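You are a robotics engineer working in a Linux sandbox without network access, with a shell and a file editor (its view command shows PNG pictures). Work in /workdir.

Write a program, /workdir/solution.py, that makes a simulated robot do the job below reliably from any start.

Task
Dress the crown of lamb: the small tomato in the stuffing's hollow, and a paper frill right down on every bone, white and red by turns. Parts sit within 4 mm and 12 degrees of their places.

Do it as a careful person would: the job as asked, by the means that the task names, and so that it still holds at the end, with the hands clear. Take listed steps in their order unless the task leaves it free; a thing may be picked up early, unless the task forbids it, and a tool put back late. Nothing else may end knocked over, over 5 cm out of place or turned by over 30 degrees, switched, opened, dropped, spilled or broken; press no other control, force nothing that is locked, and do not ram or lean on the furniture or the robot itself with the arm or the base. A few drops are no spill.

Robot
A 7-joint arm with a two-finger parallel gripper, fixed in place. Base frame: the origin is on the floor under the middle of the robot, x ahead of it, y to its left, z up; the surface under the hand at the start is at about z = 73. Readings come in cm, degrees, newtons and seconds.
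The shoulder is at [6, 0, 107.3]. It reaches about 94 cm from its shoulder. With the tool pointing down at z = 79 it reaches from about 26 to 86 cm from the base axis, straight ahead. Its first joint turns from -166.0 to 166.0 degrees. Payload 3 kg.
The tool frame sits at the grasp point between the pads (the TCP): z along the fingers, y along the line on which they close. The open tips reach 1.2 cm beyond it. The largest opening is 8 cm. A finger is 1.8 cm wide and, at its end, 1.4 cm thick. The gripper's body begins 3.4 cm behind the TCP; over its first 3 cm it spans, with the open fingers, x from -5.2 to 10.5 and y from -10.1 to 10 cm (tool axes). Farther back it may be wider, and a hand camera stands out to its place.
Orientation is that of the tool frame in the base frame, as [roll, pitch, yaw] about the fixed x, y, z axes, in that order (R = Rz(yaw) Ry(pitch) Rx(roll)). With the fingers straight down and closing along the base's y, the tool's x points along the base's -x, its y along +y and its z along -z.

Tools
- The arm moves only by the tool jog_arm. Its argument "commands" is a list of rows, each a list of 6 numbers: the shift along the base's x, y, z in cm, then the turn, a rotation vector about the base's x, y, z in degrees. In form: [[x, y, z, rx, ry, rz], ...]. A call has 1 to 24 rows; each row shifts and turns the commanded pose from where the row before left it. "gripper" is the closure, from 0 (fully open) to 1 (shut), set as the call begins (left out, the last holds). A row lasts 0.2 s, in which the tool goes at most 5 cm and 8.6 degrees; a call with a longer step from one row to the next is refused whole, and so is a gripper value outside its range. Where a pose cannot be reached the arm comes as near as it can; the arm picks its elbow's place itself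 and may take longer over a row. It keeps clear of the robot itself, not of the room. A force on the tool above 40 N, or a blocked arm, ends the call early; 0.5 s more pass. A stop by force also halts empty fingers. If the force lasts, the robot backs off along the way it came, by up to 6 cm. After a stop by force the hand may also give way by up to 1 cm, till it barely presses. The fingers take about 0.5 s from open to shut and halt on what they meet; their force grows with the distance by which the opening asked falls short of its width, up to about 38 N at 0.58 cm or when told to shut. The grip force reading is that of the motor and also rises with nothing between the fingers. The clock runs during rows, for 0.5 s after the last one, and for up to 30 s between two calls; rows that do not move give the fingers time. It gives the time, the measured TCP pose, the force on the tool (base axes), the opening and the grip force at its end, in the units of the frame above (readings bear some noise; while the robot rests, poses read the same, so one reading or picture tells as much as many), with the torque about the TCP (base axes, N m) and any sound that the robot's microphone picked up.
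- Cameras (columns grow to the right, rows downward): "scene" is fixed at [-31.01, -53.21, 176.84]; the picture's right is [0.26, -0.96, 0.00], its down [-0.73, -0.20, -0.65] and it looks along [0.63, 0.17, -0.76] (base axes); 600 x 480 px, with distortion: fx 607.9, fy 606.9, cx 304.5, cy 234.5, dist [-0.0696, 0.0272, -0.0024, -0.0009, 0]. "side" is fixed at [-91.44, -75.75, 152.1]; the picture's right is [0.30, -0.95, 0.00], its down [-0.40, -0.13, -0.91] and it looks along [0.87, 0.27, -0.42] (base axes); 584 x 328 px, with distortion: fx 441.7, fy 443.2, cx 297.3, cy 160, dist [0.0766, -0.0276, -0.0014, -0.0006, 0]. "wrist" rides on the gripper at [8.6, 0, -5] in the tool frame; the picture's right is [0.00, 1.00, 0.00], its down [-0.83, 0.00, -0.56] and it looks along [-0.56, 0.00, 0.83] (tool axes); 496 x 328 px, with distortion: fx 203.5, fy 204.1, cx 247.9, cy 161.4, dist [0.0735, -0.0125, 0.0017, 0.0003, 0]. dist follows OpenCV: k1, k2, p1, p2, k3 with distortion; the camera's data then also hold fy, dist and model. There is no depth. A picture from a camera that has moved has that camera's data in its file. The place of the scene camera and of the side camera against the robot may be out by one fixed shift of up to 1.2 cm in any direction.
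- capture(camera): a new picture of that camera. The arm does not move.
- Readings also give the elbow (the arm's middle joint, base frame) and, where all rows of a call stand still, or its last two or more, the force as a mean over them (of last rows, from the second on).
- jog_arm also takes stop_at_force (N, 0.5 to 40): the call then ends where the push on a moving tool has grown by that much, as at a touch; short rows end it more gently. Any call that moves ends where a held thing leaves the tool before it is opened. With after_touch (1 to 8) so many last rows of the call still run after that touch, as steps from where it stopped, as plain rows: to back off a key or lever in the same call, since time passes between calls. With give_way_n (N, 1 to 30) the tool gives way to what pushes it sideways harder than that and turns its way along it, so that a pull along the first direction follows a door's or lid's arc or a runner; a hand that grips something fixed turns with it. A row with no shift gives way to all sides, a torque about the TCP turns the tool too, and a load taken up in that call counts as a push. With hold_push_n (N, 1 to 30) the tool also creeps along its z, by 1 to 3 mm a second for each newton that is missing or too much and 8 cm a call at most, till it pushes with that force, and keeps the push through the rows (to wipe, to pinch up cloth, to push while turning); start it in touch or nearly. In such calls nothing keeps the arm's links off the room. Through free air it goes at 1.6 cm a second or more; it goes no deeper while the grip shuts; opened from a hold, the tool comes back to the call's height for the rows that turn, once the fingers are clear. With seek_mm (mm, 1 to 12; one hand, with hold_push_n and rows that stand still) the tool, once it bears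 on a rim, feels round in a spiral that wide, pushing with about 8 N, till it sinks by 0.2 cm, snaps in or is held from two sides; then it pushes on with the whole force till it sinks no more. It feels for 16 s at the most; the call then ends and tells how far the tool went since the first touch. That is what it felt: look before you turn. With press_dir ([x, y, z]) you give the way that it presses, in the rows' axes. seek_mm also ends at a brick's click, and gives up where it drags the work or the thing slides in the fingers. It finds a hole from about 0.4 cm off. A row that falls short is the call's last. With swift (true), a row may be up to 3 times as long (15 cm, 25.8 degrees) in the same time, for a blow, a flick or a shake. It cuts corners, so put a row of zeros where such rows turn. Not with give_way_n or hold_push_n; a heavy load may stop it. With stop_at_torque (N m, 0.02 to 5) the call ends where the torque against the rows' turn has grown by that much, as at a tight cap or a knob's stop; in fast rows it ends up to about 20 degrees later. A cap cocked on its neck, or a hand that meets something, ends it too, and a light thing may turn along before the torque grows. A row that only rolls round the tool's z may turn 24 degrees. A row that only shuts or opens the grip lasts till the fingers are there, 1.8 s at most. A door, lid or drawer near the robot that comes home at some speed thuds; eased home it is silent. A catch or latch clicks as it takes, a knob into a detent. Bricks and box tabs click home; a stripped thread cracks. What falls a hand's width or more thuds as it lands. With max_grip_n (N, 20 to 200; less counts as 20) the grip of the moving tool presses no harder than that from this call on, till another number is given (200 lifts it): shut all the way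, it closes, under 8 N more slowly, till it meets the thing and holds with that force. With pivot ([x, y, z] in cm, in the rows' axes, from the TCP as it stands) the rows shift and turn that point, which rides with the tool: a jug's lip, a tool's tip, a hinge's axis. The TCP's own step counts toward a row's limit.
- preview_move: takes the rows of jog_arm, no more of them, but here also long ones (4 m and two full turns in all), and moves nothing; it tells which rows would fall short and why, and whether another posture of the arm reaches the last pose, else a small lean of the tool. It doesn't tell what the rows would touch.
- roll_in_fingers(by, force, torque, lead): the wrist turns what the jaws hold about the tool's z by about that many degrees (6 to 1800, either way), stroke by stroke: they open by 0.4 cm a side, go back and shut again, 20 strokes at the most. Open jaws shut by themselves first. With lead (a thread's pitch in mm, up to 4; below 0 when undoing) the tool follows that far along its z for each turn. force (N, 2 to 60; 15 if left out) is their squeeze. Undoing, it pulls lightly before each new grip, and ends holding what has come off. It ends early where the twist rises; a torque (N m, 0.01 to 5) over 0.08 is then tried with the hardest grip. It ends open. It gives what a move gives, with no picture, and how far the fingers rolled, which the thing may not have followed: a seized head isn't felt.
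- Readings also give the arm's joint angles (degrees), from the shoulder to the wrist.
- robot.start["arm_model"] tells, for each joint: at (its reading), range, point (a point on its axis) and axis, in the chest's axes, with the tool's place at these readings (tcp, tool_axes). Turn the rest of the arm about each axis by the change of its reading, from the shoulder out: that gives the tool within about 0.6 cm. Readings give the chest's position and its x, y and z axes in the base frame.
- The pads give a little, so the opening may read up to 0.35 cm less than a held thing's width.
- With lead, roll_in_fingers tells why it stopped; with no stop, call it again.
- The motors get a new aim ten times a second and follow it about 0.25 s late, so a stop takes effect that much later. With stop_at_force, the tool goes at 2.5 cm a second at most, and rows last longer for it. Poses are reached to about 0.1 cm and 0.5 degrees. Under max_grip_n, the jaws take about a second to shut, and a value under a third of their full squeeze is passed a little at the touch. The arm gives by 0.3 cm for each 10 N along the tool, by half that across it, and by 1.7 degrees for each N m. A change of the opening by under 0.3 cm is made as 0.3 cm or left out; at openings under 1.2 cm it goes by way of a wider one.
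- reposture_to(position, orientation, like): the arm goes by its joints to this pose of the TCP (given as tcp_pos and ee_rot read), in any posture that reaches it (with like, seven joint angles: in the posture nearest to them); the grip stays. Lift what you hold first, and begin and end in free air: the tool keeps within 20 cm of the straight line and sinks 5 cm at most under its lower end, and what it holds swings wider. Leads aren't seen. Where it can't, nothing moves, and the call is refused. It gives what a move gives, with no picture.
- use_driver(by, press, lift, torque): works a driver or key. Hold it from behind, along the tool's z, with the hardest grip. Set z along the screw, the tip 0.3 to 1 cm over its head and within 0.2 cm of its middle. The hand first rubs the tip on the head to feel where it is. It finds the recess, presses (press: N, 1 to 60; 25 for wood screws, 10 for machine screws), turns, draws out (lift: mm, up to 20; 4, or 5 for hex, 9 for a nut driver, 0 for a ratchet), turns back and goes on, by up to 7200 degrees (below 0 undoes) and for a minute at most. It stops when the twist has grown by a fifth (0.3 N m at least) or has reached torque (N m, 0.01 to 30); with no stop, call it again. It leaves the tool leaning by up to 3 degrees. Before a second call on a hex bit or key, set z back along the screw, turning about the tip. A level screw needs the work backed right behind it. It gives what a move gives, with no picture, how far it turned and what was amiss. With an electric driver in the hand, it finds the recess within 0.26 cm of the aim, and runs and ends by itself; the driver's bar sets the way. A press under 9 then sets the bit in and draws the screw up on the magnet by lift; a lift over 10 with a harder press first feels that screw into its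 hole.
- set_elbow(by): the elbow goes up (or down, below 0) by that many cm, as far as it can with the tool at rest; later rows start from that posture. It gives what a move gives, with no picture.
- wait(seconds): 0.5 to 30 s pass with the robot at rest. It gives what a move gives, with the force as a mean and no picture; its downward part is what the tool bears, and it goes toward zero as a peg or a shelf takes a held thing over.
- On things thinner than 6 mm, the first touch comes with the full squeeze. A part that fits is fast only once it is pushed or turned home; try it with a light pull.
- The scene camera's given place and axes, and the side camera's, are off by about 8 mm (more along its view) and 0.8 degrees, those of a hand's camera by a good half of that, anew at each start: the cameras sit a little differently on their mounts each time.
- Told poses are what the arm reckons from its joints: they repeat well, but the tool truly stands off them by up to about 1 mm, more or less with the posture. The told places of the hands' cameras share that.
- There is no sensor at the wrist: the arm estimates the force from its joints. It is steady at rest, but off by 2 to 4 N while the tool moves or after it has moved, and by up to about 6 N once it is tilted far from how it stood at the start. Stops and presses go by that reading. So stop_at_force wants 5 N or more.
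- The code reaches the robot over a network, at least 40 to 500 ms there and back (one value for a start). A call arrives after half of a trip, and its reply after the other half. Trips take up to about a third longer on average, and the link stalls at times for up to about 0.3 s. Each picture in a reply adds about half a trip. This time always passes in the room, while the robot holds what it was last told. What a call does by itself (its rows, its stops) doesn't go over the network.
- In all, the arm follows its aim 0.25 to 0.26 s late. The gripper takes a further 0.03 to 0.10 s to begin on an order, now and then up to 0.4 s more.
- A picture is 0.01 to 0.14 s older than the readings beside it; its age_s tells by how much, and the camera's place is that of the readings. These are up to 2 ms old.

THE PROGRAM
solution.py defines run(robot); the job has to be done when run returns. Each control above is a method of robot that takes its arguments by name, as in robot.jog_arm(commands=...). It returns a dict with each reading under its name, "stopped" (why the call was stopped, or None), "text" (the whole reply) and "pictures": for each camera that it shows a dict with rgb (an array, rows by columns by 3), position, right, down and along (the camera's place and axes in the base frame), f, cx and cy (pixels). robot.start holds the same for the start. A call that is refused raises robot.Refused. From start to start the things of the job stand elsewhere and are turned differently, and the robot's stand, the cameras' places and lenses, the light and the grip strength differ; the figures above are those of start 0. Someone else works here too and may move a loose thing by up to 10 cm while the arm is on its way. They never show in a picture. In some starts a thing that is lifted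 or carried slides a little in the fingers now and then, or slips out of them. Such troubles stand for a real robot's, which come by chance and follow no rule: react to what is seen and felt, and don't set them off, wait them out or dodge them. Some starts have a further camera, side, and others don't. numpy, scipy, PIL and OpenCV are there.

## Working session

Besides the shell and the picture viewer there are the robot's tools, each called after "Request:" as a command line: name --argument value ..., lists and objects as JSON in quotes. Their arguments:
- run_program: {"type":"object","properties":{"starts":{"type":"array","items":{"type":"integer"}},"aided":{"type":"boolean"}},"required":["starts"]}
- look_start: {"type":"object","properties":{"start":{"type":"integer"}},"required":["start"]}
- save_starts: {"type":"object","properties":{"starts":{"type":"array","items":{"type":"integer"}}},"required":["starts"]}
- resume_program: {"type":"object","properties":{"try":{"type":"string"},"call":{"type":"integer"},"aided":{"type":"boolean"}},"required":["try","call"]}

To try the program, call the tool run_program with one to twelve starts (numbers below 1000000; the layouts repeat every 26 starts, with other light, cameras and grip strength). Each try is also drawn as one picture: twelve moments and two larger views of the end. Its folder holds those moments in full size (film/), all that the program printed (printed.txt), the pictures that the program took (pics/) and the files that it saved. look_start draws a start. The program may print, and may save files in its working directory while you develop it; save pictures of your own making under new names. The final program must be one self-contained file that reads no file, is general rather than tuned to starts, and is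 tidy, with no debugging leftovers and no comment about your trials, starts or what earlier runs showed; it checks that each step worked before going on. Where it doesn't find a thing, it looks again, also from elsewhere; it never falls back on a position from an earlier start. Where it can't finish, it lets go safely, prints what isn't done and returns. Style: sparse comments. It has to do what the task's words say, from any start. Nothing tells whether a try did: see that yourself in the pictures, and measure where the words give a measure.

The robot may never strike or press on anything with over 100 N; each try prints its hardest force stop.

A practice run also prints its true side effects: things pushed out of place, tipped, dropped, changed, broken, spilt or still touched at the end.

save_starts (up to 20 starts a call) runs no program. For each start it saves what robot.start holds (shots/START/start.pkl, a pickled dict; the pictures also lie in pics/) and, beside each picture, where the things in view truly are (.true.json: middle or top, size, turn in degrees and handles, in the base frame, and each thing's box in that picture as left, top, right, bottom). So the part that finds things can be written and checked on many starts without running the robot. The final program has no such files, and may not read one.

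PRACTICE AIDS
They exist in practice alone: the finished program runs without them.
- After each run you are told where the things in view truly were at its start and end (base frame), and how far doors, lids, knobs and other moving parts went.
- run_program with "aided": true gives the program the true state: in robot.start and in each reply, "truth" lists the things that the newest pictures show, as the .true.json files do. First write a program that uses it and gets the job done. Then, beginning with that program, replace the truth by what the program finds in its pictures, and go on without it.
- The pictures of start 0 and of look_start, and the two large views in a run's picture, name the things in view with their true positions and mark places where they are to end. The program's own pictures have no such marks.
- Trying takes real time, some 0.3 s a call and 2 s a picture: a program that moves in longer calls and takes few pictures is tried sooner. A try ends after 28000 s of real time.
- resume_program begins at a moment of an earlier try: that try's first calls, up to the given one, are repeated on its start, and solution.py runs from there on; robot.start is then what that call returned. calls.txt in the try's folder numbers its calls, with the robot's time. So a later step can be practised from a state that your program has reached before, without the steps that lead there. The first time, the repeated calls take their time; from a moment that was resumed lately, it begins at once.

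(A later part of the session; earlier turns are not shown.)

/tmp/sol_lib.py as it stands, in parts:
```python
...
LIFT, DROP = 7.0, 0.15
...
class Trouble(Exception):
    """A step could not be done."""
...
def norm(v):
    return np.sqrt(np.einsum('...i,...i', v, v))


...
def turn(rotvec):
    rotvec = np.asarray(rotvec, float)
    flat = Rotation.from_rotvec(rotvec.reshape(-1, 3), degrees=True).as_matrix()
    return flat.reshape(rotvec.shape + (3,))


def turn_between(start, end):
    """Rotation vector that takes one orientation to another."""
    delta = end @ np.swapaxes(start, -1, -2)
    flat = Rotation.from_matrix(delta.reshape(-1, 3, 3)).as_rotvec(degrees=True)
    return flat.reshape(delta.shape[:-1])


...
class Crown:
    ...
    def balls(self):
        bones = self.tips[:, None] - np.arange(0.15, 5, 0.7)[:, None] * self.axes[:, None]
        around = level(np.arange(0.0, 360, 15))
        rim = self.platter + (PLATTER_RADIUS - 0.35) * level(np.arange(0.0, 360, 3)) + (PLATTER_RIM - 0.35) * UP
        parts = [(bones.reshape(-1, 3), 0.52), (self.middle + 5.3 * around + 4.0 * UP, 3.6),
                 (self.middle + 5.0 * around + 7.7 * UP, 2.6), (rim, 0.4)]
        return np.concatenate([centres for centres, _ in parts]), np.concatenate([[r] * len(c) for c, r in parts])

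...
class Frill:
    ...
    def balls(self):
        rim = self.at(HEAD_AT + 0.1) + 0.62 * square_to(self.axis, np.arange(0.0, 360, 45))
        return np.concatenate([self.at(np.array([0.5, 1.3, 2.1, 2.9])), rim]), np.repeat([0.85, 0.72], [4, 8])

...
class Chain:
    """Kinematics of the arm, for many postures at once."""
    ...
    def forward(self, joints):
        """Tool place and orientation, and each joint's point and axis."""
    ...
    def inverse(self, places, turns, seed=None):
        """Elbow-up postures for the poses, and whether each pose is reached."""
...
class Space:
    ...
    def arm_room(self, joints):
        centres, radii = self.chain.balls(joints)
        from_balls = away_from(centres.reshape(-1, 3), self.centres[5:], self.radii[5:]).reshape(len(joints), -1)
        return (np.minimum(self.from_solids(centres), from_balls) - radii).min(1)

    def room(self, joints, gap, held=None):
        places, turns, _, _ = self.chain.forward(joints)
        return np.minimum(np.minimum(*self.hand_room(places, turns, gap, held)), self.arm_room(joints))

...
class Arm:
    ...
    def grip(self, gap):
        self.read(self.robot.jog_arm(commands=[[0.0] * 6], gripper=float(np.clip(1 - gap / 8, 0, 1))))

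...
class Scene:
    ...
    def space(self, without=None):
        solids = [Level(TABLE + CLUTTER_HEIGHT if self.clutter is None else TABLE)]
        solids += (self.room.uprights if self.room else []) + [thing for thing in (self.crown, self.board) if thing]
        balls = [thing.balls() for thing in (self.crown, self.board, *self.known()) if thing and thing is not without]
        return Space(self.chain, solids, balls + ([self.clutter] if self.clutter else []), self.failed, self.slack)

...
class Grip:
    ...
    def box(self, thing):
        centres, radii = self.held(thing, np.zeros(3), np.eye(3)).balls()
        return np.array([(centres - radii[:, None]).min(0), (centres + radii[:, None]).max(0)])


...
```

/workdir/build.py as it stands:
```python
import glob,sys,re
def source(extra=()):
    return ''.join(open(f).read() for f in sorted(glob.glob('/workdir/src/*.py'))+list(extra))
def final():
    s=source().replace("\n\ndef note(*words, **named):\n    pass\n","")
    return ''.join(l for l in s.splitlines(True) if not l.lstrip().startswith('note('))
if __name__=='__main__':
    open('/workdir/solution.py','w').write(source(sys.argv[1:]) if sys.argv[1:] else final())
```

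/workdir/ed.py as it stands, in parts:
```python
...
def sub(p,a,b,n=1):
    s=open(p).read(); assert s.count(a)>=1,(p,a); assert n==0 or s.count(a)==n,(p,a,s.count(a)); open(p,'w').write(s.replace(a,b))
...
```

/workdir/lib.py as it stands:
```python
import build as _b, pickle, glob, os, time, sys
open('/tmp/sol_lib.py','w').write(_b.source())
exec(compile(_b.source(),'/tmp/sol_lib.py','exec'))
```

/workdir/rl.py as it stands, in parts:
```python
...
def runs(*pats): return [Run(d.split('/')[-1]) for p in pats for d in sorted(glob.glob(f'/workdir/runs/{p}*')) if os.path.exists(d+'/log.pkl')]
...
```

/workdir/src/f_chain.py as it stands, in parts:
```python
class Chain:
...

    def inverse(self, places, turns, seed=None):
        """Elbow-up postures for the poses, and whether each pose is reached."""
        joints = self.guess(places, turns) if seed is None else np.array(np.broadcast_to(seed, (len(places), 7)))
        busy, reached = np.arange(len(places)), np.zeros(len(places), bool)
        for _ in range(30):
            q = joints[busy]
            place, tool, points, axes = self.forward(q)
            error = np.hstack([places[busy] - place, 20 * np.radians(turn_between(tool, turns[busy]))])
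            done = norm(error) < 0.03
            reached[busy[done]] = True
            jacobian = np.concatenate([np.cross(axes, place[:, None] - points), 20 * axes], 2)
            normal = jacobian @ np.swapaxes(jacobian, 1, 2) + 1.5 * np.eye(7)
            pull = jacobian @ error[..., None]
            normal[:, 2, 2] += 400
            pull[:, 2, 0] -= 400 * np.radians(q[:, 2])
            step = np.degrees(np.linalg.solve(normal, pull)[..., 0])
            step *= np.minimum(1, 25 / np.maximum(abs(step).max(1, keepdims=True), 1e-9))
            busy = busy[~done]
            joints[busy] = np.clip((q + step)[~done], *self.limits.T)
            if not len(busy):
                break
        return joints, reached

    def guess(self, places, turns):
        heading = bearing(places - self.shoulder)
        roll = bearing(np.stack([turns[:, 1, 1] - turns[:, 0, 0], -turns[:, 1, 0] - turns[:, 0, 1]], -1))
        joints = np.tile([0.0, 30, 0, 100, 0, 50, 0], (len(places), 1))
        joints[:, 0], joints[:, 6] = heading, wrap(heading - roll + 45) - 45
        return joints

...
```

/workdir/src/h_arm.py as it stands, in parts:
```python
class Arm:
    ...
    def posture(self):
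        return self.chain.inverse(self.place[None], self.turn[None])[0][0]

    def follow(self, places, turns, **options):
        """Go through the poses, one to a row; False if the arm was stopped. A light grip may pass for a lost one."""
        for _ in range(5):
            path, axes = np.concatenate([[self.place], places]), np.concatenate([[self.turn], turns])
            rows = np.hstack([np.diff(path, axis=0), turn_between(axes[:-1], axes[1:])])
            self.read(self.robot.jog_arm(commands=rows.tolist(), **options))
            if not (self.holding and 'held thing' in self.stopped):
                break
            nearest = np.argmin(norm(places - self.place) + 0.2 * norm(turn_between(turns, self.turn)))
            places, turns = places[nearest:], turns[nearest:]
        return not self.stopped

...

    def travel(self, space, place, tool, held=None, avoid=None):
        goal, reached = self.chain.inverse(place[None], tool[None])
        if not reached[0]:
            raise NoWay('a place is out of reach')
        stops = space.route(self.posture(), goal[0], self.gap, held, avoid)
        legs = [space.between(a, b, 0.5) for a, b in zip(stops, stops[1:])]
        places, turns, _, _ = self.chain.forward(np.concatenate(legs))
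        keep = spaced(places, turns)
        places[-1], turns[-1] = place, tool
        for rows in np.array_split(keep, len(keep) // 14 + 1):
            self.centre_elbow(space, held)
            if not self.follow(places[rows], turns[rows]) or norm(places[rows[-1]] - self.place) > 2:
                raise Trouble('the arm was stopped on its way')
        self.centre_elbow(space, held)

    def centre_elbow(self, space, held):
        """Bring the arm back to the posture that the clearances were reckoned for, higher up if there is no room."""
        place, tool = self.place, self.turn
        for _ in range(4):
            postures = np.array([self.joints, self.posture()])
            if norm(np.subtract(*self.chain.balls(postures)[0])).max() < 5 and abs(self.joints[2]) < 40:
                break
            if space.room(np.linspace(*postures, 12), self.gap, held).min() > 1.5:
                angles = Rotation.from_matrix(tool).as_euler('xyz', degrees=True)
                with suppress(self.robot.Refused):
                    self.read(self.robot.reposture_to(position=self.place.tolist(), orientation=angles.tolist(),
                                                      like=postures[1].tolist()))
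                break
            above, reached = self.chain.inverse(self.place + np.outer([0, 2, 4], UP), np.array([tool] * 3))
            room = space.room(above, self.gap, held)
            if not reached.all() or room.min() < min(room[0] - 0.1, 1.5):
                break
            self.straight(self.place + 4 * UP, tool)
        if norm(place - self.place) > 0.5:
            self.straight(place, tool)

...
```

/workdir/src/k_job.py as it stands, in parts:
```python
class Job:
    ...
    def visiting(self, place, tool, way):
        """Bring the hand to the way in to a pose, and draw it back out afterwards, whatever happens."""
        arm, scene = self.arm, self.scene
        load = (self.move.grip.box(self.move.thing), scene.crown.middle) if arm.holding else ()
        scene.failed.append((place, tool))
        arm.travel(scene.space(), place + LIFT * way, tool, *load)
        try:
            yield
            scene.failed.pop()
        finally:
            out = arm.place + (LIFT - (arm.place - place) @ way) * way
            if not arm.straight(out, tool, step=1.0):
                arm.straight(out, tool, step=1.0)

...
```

Request:
run_program --starts '[127,153]'

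```text
start 127: the program ran to its end; ended at 1001 s after 530 calls; force stops 0; side effects: none; picture: runs/048_start127/film.png
truly, at the start (base frame, cm): paper frill middle [56.1, 27.7, 76.4], turned 90.0 degrees; paper frill middle [62.9, 35.5, 75.4], turned 67.0 degrees; paper frill middle [56.1, 22.1, 76.4], turned 90.0 degrees; paper frill middle [67.7, 22.2, 76.4], turned 90.0 degrees; paper frill middle [46.5, 6.6, 75.4], turned 44.0 degrees; paper frill middle [68.2, 15.4, 76.4], turned -164.0 degrees; paper frill middle [54.9, 33.9, 75.4], turned -103.0 degrees; paper frill middle [80.0, 32.8, 75.4], turned -170.0 degrees; paper frill middle [61.9, 22.2, 76.4], turned 90.0 degrees; paper frill middle [73.5, 22.2, 76.4], turned 90.0 degrees; paper frill middle [62.1, 11.7, 75.0], turned -2.0 degrees; paper frill middle [73.5, 16.6, 76.4], turned 90.0 degrees; small tomato middle [62.7, -21.3, 74.8], turned 101.0 degrees
truly, at the end (base frame, cm): paper frill middle [71.7, 1.1, 86.7], turned 67.0 degrees; paper frill middle [56.3, -2.9, 86.7], turned 1.0 degrees; paper frill middle [64.6, 5.3, 86.7], turned 114.0 degrees; paper frill middle [60.4, -10.2, 86.7], turned 105.0 degrees; paper frill middle [71.7, -7.2, 86.7], turned 136.0 degrees; paper frill middle [68.7, -10.2, 86.7], turned -89.0 degrees; paper frill middle [57.3, 1.1, 86.7], turned -66.0 degrees; paper frill middle [72.8, -3.1, 86.7], turned 160.0 degrees; paper frill middle [64.5, -11.3, 86.7], turned 114.0 degrees; paper frill middle [68.7, 4.1, 86.7], turned 67.0 degrees; paper frill middle [57.3, -7.2, 86.7], turned 148.0 degrees; paper frill middle [60.4, 4.2, 86.7], turned 82.0 degrees; small tomato middle [64.6, -3.2, 83.9], turned -78.0 degrees
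Looking again: the fingers closed on nothing.
The crown is dressed.

start 153: the program ran to its end; ended at 751 s after 396 calls; force stops 0; side effects: none; picture: runs/048_start153/film.png
truly, at the start (base frame, cm): paper frill middle [56.0, 27.8, 76.4], turned 90.0 degrees; paper frill middle [62.8, 35.5, 75.4], turned 67.0 degrees; paper frill middle [56.1, 22.2, 76.4], turned 90.0 degrees; paper frill middle [67.7, 22.2, 76.4], turned 90.0 degrees; paper frill middle [46.5, 6.6, 75.4], turned 44.0 degrees; paper frill middle [68.2, 15.4, 76.4], turned -163.0 degrees; paper frill middle [54.9, 33.9, 75.4], turned -103.0 degrees; paper frill middle [80.0, 32.9, 75.4], turned -170.0 degrees; paper frill middle [61.9, 22.2, 76.4], turned 90.0 degrees; paper frill middle [73.5, 22.2, 76.4], turned 90.0 degrees; paper frill middle [62.1, 11.7, 75.0], turned -2.0 degrees; paper frill middle [73.5, 16.6, 76.4], turned 90.0 degrees; small tomato middle [62.7, -21.3, 74.8], turned 101.0 degrees; drip cup middle [53.7, -31.1, 74.8], turned 90.0 degrees; lamb crown roast middle [64.5, -3.0, 80.5], turned -90.0 degrees; drip cup middle [61.3, -31.1, 74.8], turned 90.0 degrees
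truly, at the end (base frame, cm): paper frill middle [60.3, 4.2, 86.7], turned 136.0 degrees; paper frill middle [57.3, 1.1, 86.7], turned 44.0 degrees; paper frill middle [72.8, -3.0, 86.7], turned -89.0 degrees; paper frill middle [64.5, -11.3, 86.7], turned 129.0 degrees; paper frill middle [68.6, -10.2, 86.7], turned 104.0 degrees; paper frill middle [71.7, -7.0, 86.7], turned -58.0 degrees; paper frill middle [60.3, -10.1, 86.7], turned 83.0 degrees; paper frill middle [57.5, -7.1, 86.7], turned 55.0 degrees; paper frill middle [68.6, 4.2, 86.7], turned 83.0 degrees; paper frill middle [71.6, 1.1, 86.7], turned 45.0 degrees; paper frill middle [56.2, -3.0, 86.7], turned 163.0 degrees; paper frill middle [64.4, 5.2, 86.7], turned 51.0 degrees; small tomato middle [64.3, -2.9, 83.9], turned -87.0 degrees; drip cup middle [53.7, -31.1, 74.8], turned 90.0 degrees; lamb crown roast middle [64.5, -3.0, 80.5], turned -90.0 degrees; drip cup middle [61.3, -31.1, 74.8], turned 90.0 degrees
The crown is dressed.
```

```bash
cd /workdir && grep -h -E "LEANT|TROUBLE|skew" runs/048_*/notes.txt | cut -c1-160; cat > t_ik.py <<'EOF'
from rl import *
from scipy.optimize import least_squares
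data=[]
for R in runs('048'):
    ch=Chain(R.start)
    for e in R.log:
        if e['kind']=='jog' and e['name']=='jog_arm' and not e['stopped']:
            rows=np.array(e['kw']['commands'])
            if abs(rows).sum()>8: data.append((ch,np.array(e['before'],float),rows,np.array(e['after'],float),e['n']))
    print(R.d,sum(e['kind']=='jog' and e['name']=='reposture_to' for e in R.log),'repostures')
print(len(data), ch.home, ch.limits)
def sim(w=np.ones(7),k=0,rest=None,sub=2):
    out=[]
    N=max(len(d[2]) for d in data); q=np.array([d[1] for d in data]); rows=np.array([np.pad(d[2],((0,N-len(d[2])),(0,0))) for d in data]); live=np.array([np.arange(N)<len(d[2]) for d in data])
    ch=data[0][0]; P,T,_,_=ch.forward(q)
    for i in range(N):
        for s in range(sub):
            P=P+rows[:,i,:3]/sub; T=turn(rows[:,i,3:]/sub)@T
            for it in range(2):
                p,t,pts,ax=ch.forward(q)
                err=np.hstack([P-p,20*np.radians(turn_between(t,T))]); J=np.swapaxes(np.concatenate([np.cross(ax,p[:,None]-pts),20*ax],2),1,2)
                Jw=J*w; pinv=np.swapaxes(Jw,1,2)@np.linalg.inv(Jw@np.swapaxes(J,1,2)+.05*np.eye(6))
                dq=(pinv@err[...,None])[...,0]
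                if rest is not None and it==0:
                    z=np.radians(rest-q)*k*live[:,i,None]; dq+=z-(pinv@J@z[...,None])[...,0]
                q=q+np.degrees(dq)
    return q
A=np.array([d[3] for d in data]); B=np.array([d[1] for d in data])
def rep(q,name):
    e=norm(ch.balls(q)[0]-ch.balls(A)[0]).max(1); print(name,'j3 err rms %.1f'%np.sqrt(((q-A)[:,2]**2).mean()),'ball err',np.percentile(e,[50,90,99,100]).round(1))
    return e
p,t,_,_=ch.forward(A); rep(ch.inverse(p,t)[0],'centred')
rep(sim(),'minnorm')
print('dj3',np.percentile(abs(A-B)[:,2],[50,90,99,100]))
f=least_squares(lambda x:(sim(np.exp(np.r_[0,x]))-A)[:,2],np.zeros(6),loss='soft_l1',max_nfev=15); print(np.exp(f.x).round(2)); rep(sim(np.exp(np.r_[0,f.x])),'weighted')
for k in (.003,.01,.03): rep(sim(k=k,rest=ch.home),f'home {k}'); rep(sim(k=k,rest=ch.limits.mean(1)),f'mid {k}')
EOF
python t_ik.py
```

```text
 310 t599/407 TROUBLE the fingers closed on nothing
 394 t715/496 move red [80.3 32.9 75.4] ax[-0. -0.  1.] skew-28 a-5 t28/28 ->[ 38.7 -33.   75.6] c3.7
 440 t819/571 move red [56.6 33.2 74.1] ax[-0.93 -0.34  0.12] skew-83 a28 t36/6 ->[ 40.3 -33.   74.2] c8.1
 343 t639/445 move red [79.9 32.9 75.4] ax[ 0. -0.  1.] skew-28 a-5 t28/28 ->[ 38.5 -32.9  75.6] c3.7
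/workdir/runs/048_start127 8 repostures
/workdir/runs/048_start153 5 repostures
289 [ -6.16 -20.43 -15.65 132.39  -5.8   67.39 -18.65] [[-159.  159.]
 [ -94.   94.]
 [-159.  159.]
 [  36.  169.]
 [-159.  159.]
 [ -28.  174.]
 [-204.  114.]]
centred j3 err rms 15.7 ball err [ 1.2  3.9  7.  10.2]
minnorm j3 err rms 1.0 ball err [0.2 0.3 0.5 0.6]
dj3 [ 5.6   13.92  22.772 25.5  ]
[1.67 0.98 1.23 0.98 0.91 1.  ]
weighted j3 err rms 0.9 ball err [0.2 0.3 0.5 0.6]
home 0.003 j3 err rms 1.2 ball err [0.2 0.5 0.6 0.7]
mid 0.003 j3 err rms 1.2 ball err [0.2 0.4 0.6 0.8]
home 0.01 j3 err rms 2.8 ball err [0.2 0.9 1.3 1.6]
mid 0.01 j3 err rms 2.7 ball err [0.2 0.8 1.3 1.5]
home 0.03 j3 err rms 6.9 ball err [0.6 1.8 3.  3.8]
mid 0.03 j3 err rms 6.6 ball err [0.6 1.7 3.  3.4]
```

```bash
cd /workdir && cp -r src old/src_044 && cat ed.py && python - <<'EOF'
from ed import *
sub(F,'''    def inverse(self, places, turns, seed=None):
        """Elbow-up postures for the poses, and whether each pose is reached."""''','''    def inverse(self, places, turns, seed=None, centring=400):
        """Elbow-up postures for the poses, and whether each pose is reached."""''')
sub(F,'''            normal[:, 2, 2] += 400
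            pull[:, 2, 0] -= 400 * np.radians(q[:, 2])''','''            normal[:, 2, 2] += centring
            pull[:, 2, 0] -= centring * np.radians(q[:, 2])''')
sub(F,'''    def guess(self, places, turns):''','''    def drifted(self, joints, places, turns):
        """The postures that the arm takes by itself along a way: those with the least motion of its joints."""
        postures = [joints]
        for place, tool in zip(places, turns):
            postures.append(self.inverse(place[None], tool[None], postures[-1], centring=0)[0][0])
        return np.array(postures[1:])

    def guess(self, places, turns):''')
sub(H,'''        for rows in np.array_split(keep, len(keep) // 14 + 1):
            self.centre_elbow(space, held)
            if not self.follow(places[rows], turns[rows]) or norm(places[rows[-1]] - self.place) > 2:
                raise Trouble('the arm was stopped on its way')
        self.centre_elbow(space, held)

    def centre_elbow(self, space, held):
        """Bring the arm back to the posture that the clearances were reckoned for, higher up if there is no room."""
        place, tool = self.place, self.turn
        for _ in range(4):
            postures = np.array([self.joints, self.posture()])
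            if norm(np.subtract(*self.chain.balls(postures)[0])).max() < 5 and abs(self.joints[2]) < 40:
                break
''','''        while keep:
            rows = np.array_split(keep, len(keep) // 14 + 1)[0]
            self.centre_elbow(space, held, places[rows], turns[rows])
            rows = rows[:max(np.cumprod(self.stays_clear(space, places[rows], turns[rows])).sum(), 2)]
            if not self.follow(places[rows], turns[rows]) or norm(places[rows[-1]] - self.place) > 2:
                raise Trouble('the arm was stopped on its way')
            keep = keep[len(rows):]
        self.centre_elbow(space, held, *(np.array([end]) for end in (place if onward is None else onward, tool)))

    def stays_clear(self, space, places, turns):
        """For each pose of a way, whether the elbow's drift leaves the arm ample room or about what was reckoned."""
        drifted = self.chain.drifted(self.joints, places, turns)
        reckoned, _ = self.chain.inverse(places, turns, drifted)
        return space.arm_room(drifted) > np.minimum(space.arm_room(reckoned) - 0.6, 2.5)

    def centre_elbow(self, space, held, places, turns):
        """If the way ahead needs it, bring the arm back to its reckoned posture; higher up if there is no room here."""
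        place, tool = self.place, self.turn
        for _ in range(4):
            postures = np.array([self.joints, self.posture()])
            drift = norm(np.subtract(*self.chain.balls(postures)[0])).max()
            if drift < 0.7 or drift < 5 and abs(self.joints[2]) < 40 and self.stays_clear(space, places, turns).all():
                break
''')
sub(H,"def travel(self, space, place, tool, held=None, avoid=None):\n","def travel(self, space, place, tool, held=None, avoid=None, onward=None):\n")
sub(K,"arm.travel(scene.space(), place + LIFT * way, tool, *load)","arm.travel(scene.space(), place + LIFT * way, tool, *load, onward=place)")
EOF
sed -n 48,100p src/h_arm.py
```

```text
A,B,C,D,R,F,G,H,I,J,K=['/workdir/src/'+n+'.py' for n in('a_geom','b_view','c_crown','d_things','e_room','f_chain','g_space','h_arm','i_scene','j_plan','k_job')]
def sub(p,a,b,n=1):
    s=open(p).read(); assert s.count(a)>=1,(p,a); assert n==0 or s.count(a)==n,(p,a,s.count(a)); open(p,'w').write(s.replace(a,b))
def span(p,a,b,new):
    s=open(p).read(); assert s.count(a)==1,(a,s.count(a)); i=s.index(a); j=s.index(b,i+1) if b else len(s); open(p,'w').write(s[:i]+new+s[j:])
        return True

    def settle(self, place, tool):
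        for _ in range(2):
            if norm(place - self.place) > 0.06 or norm(turn_between(self.turn, tool)) > 0.35:
                self.straight(place, tool)
        if norm(place - self.place) > 0.3 or norm(turn_between(self.turn, tool)) > 1.5:
            raise Trouble('the arm did not reach its place')

    def travel(self, space, place, tool, held=None, avoid=None, onward=None):
        goal, reached = self.chain.inverse(place[None], tool[None])
        if not reached[0]:
            raise NoWay('a place is out of reach')
        stops = space.route(self.posture(), goal[0], self.gap, held, avoid)
        legs = [space.between(a, b, 0.5) for a, b in zip(stops, stops[1:])]
        places, turns, _, _ = self.chain.forward(np.concatenate(legs))
        keep = spaced(places, turns)
        places[-1], turns[-1] = place, tool
        while keep:
            rows = np.array_split(keep, len(keep) // 14 + 1)[0]
            self.centre_elbow(space, held, places[rows], turns[rows])
            rows = rows[:max(np.cumprod(self.stays_clear(space, places[rows], turns[rows])).sum(), 2)]
            if not self.follow(places[rows], turns[rows]) or norm(places[rows[-1]] - self.place) > 2:
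                raise Trouble('the arm was stopped on its way')
            keep = keep[len(rows):]
        self.centre_elbow(space, held, *(np.array([end]) for end in (place if onward is None else onward, tool)))

    def stays_clear(self, space, places, turns):
        """For each pose of a way, whether the elbow's drift leaves the arm ample room or about what was reckoned."""
        drifted = self.chain.drifted(self.joints, places, turns)
        reckoned, _ = self.chain.inverse(places, turns, drifted)
        return space.arm_room(drifted) > np.minimum(space.arm_room(reckoned) - 0.6, 2.5)

    def centre_elbow(self, space, held, places, turns):
        """If the way ahead needs it, bring the arm back to its reckoned posture; higher up if there is no room here."""
        place, tool = self.place, self.turn
        for _ in range(4):
            postures = np.array([self.joints, self.posture()])
            drift = norm(np.subtract(*self.chain.balls(postures)[0])).max()
            if drift < 0.7 or drift < 5 and abs(self.joints[2]) < 40 and self.stays_clear(space, places, turns).all():
                break
            if space.room(np.linspace(*postures, 12), self.gap, held).min() > 1.5:
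                angles = Rotation.from_matrix(tool).as_euler('xyz', degrees=True)
                with suppress(self.robot.Refused):
                    self.read(self.robot.reposture_to(position=self.place.tolist(), orientation=angles.tolist(),
                                                      like=postures[1].tolist()))
                break
            above, reached = self.chain.inverse(self.place + np.outer([0, 2, 4], UP), np.array([tool] * 3))
            room = space.room(above, self.gap, held)
            if not reached.all() or room.min() < min(room[0] - 0.1, 1.5):
                break
            self.straight(self.place + 4 * UP, tool)
        if norm(place - self.place) > 0.5:
```

```bash
cd /workdir && python - <<'EOF'
from ed import *
sub(H,"avoid=None, onward=None):","avoid=None):")
sub(H,"        self.centre_elbow(space, held, *(np.array([end]) for end in (place if onward is None else onward, tool)))\n","        self.centre_elbow(space, held, places[-1:], turns[-1:])\n")
sub(K,'''        arm, scene = self.arm, self.scene
        load = (self.move.grip.box(self.move.thing), scene.crown.middle) if arm.holding else ()
        scene.failed.append((place, tool))
        arm.travel(scene.space(), place + LIFT * way, tool, *load, onward=place)
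''','''        arm, scene, space = self.arm, self.scene, self.scene.space()
        held, avoid = (self.move.grip.box(self.move.thing), scene.crown.middle) if arm.holding else (None, None)
        scene.failed.append((place, tool))
        arm.travel(space, place + LIFT * way, tool, held, avoid)
        arm.centre_elbow(space, held, place[None], tool[None])
''')
EOF
cat > solution.py <<'EOF'
def run(robot):
    s=robot.start
    print(s['text'][:1500])
    for cam in ('scene','side','wrist'):
        try: robot.capture(camera=cam)
        except robot.Refused as e: print(e)
EOF
sed -n 446,466p runs/044_start116/calls.txt | tr '\n' ';'
```

```text
446 735.4 s jog_arm;447 735.5 s capture;448 739.0 s jog_arm;449 740.0 s jog_arm;450 740.8 s jog_arm;451 741.8 s jog_arm;452 742.8 s jog_arm;453 743.6 s jog_arm;454 744.4 s jog_arm;455 745.4 s jog_arm;456 746.2 s jog_arm;457 747.0 s jog_arm;458 747.8 s jog_arm;459 748.7 s jog_arm;460 749.7 s jog_arm;461 750.7 s jog_arm;462 751.5 s jog_arm;463 752.3 s jog_arm;464 753.3 s jog_arm;465 754.1 s jog_arm;466 754.9 s jog_arm;
```

Request:
resume_program --try "044_start116" --call 463

```text
start 116: the program ran to its end; ended at 753 s after 3 calls; force stops 1, the hardest at 40 N; side effects: none; picture: runs/049_start116/film.png
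truly, at the start (base frame, cm): paper frill middle [53.9, 36.8, 76.4], turned 107.0 degrees; paper frill middle [65.0, 40.2, 76.4], turned 107.0 degrees; paper frill middle [35.5, 20.7, 75.4], turned -30.0 degrees; paper frill middle [66.7, 34.9, 76.4], turned 107.0 degrees; paper frill middle [57.3, 26.1, 76.4], turned 107.0 degrees; paper frill middle [68.3, 29.5, 76.4], turned 107.0 degrees; paper frill middle [59.5, 38.5, 76.4], turned 107.0 degrees; paper frill middle [75.0, 47.4, 74.1], turned -119.0 degrees; paper frill middle [61.1, 33.1, 76.4], turned 107.0 degrees; paper frill middle [72.2, 36.6, 76.4], turned 107.0 degrees; paper frill middle [65.3, 23.2, 74.1], turned -138.0 degrees; paper frill middle [73.9, 31.3, 76.4], turned 107.0 degrees; small tomato middle [51.5, -11.6, 74.8], turned 83.0 degrees
truly, at the end (base frame, cm): paper frill middle [60.4, 14.2, 86.7], turned 138.0 degrees; paper frill middle [57.5, 2.9, 86.7], turned -173.0 degrees; paper frill middle [68.7, -0.2, 86.7], turned 1.0 degrees; paper frill middle [64.5, -1.1, 86.7], turned 137.0 degrees; paper frill middle [60.4, -0.1, 86.7], turned 105.0 degrees; paper frill middle [71.6, 2.8, 86.7], turned -175.0 degrees; paper frill middle [72.8, 7.0, 86.7], turned -45.0 degrees; paper frill middle [74.6, 47.5, 74.1], turned -153.0 degrees; paper frill middle [68.7, 14.2, 86.7], turned 85.0 degrees; paper frill middle [64.5, 15.2, 86.7], turned 124.0 degrees; paper frill middle [56.3, 7.0, 86.7], turned 76.0 degrees; paper frill middle [71.7, 11.1, 86.7], turned 99.0 degrees; small tomato middle [64.7, 7.2, 83.9], turned 16.0 degrees; frill board middle [63.9, 34.0, 74.3], turned -73.0 degrees; crown roast leaflet middle [90.9, 9.1, 86.3], turned -92.0 degrees; serving platter middle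 [64.5, 7.0, 74.0], turned 90.0 degrees
t: 752.3
tcp_pos: [75.05, 46.94, 75.01]
ee_rot: [-179.8, 28.1, -90.2]
ft_force: [-1.5, -0.6, 2.2]
mean force: [-1.73, -1.89, 4.34]
ft_torque: [-0.04, -0.21, -0.01]
finger_gap: 2.89
grasp_force: 0.0
joint angles: [29.5, 81.4, 2.6, 37.8, 28.6, 49.6, -76.9]
elbow: [34.09, 16.28, 103.9]
joints allow a turn about the tool's z of: [200.0, -140.0]
chest position: [-0.02, 0.01, 107.28]
chest axes: [[1.0, 0.0, 0.0], [0.0, 1.0, 0.0], [0.0, 0.0, 1.0]]
stops so far: 1, the hardest at 40 N
stopped in row 1: the force on the tool passed its limit at 40 N (the readings are from after the stop); the commanded pose is now the measured one
```

```bash
cd /workdir && python build.py dev/log.py && python -c "import solution"
```

```text
(no output)
```

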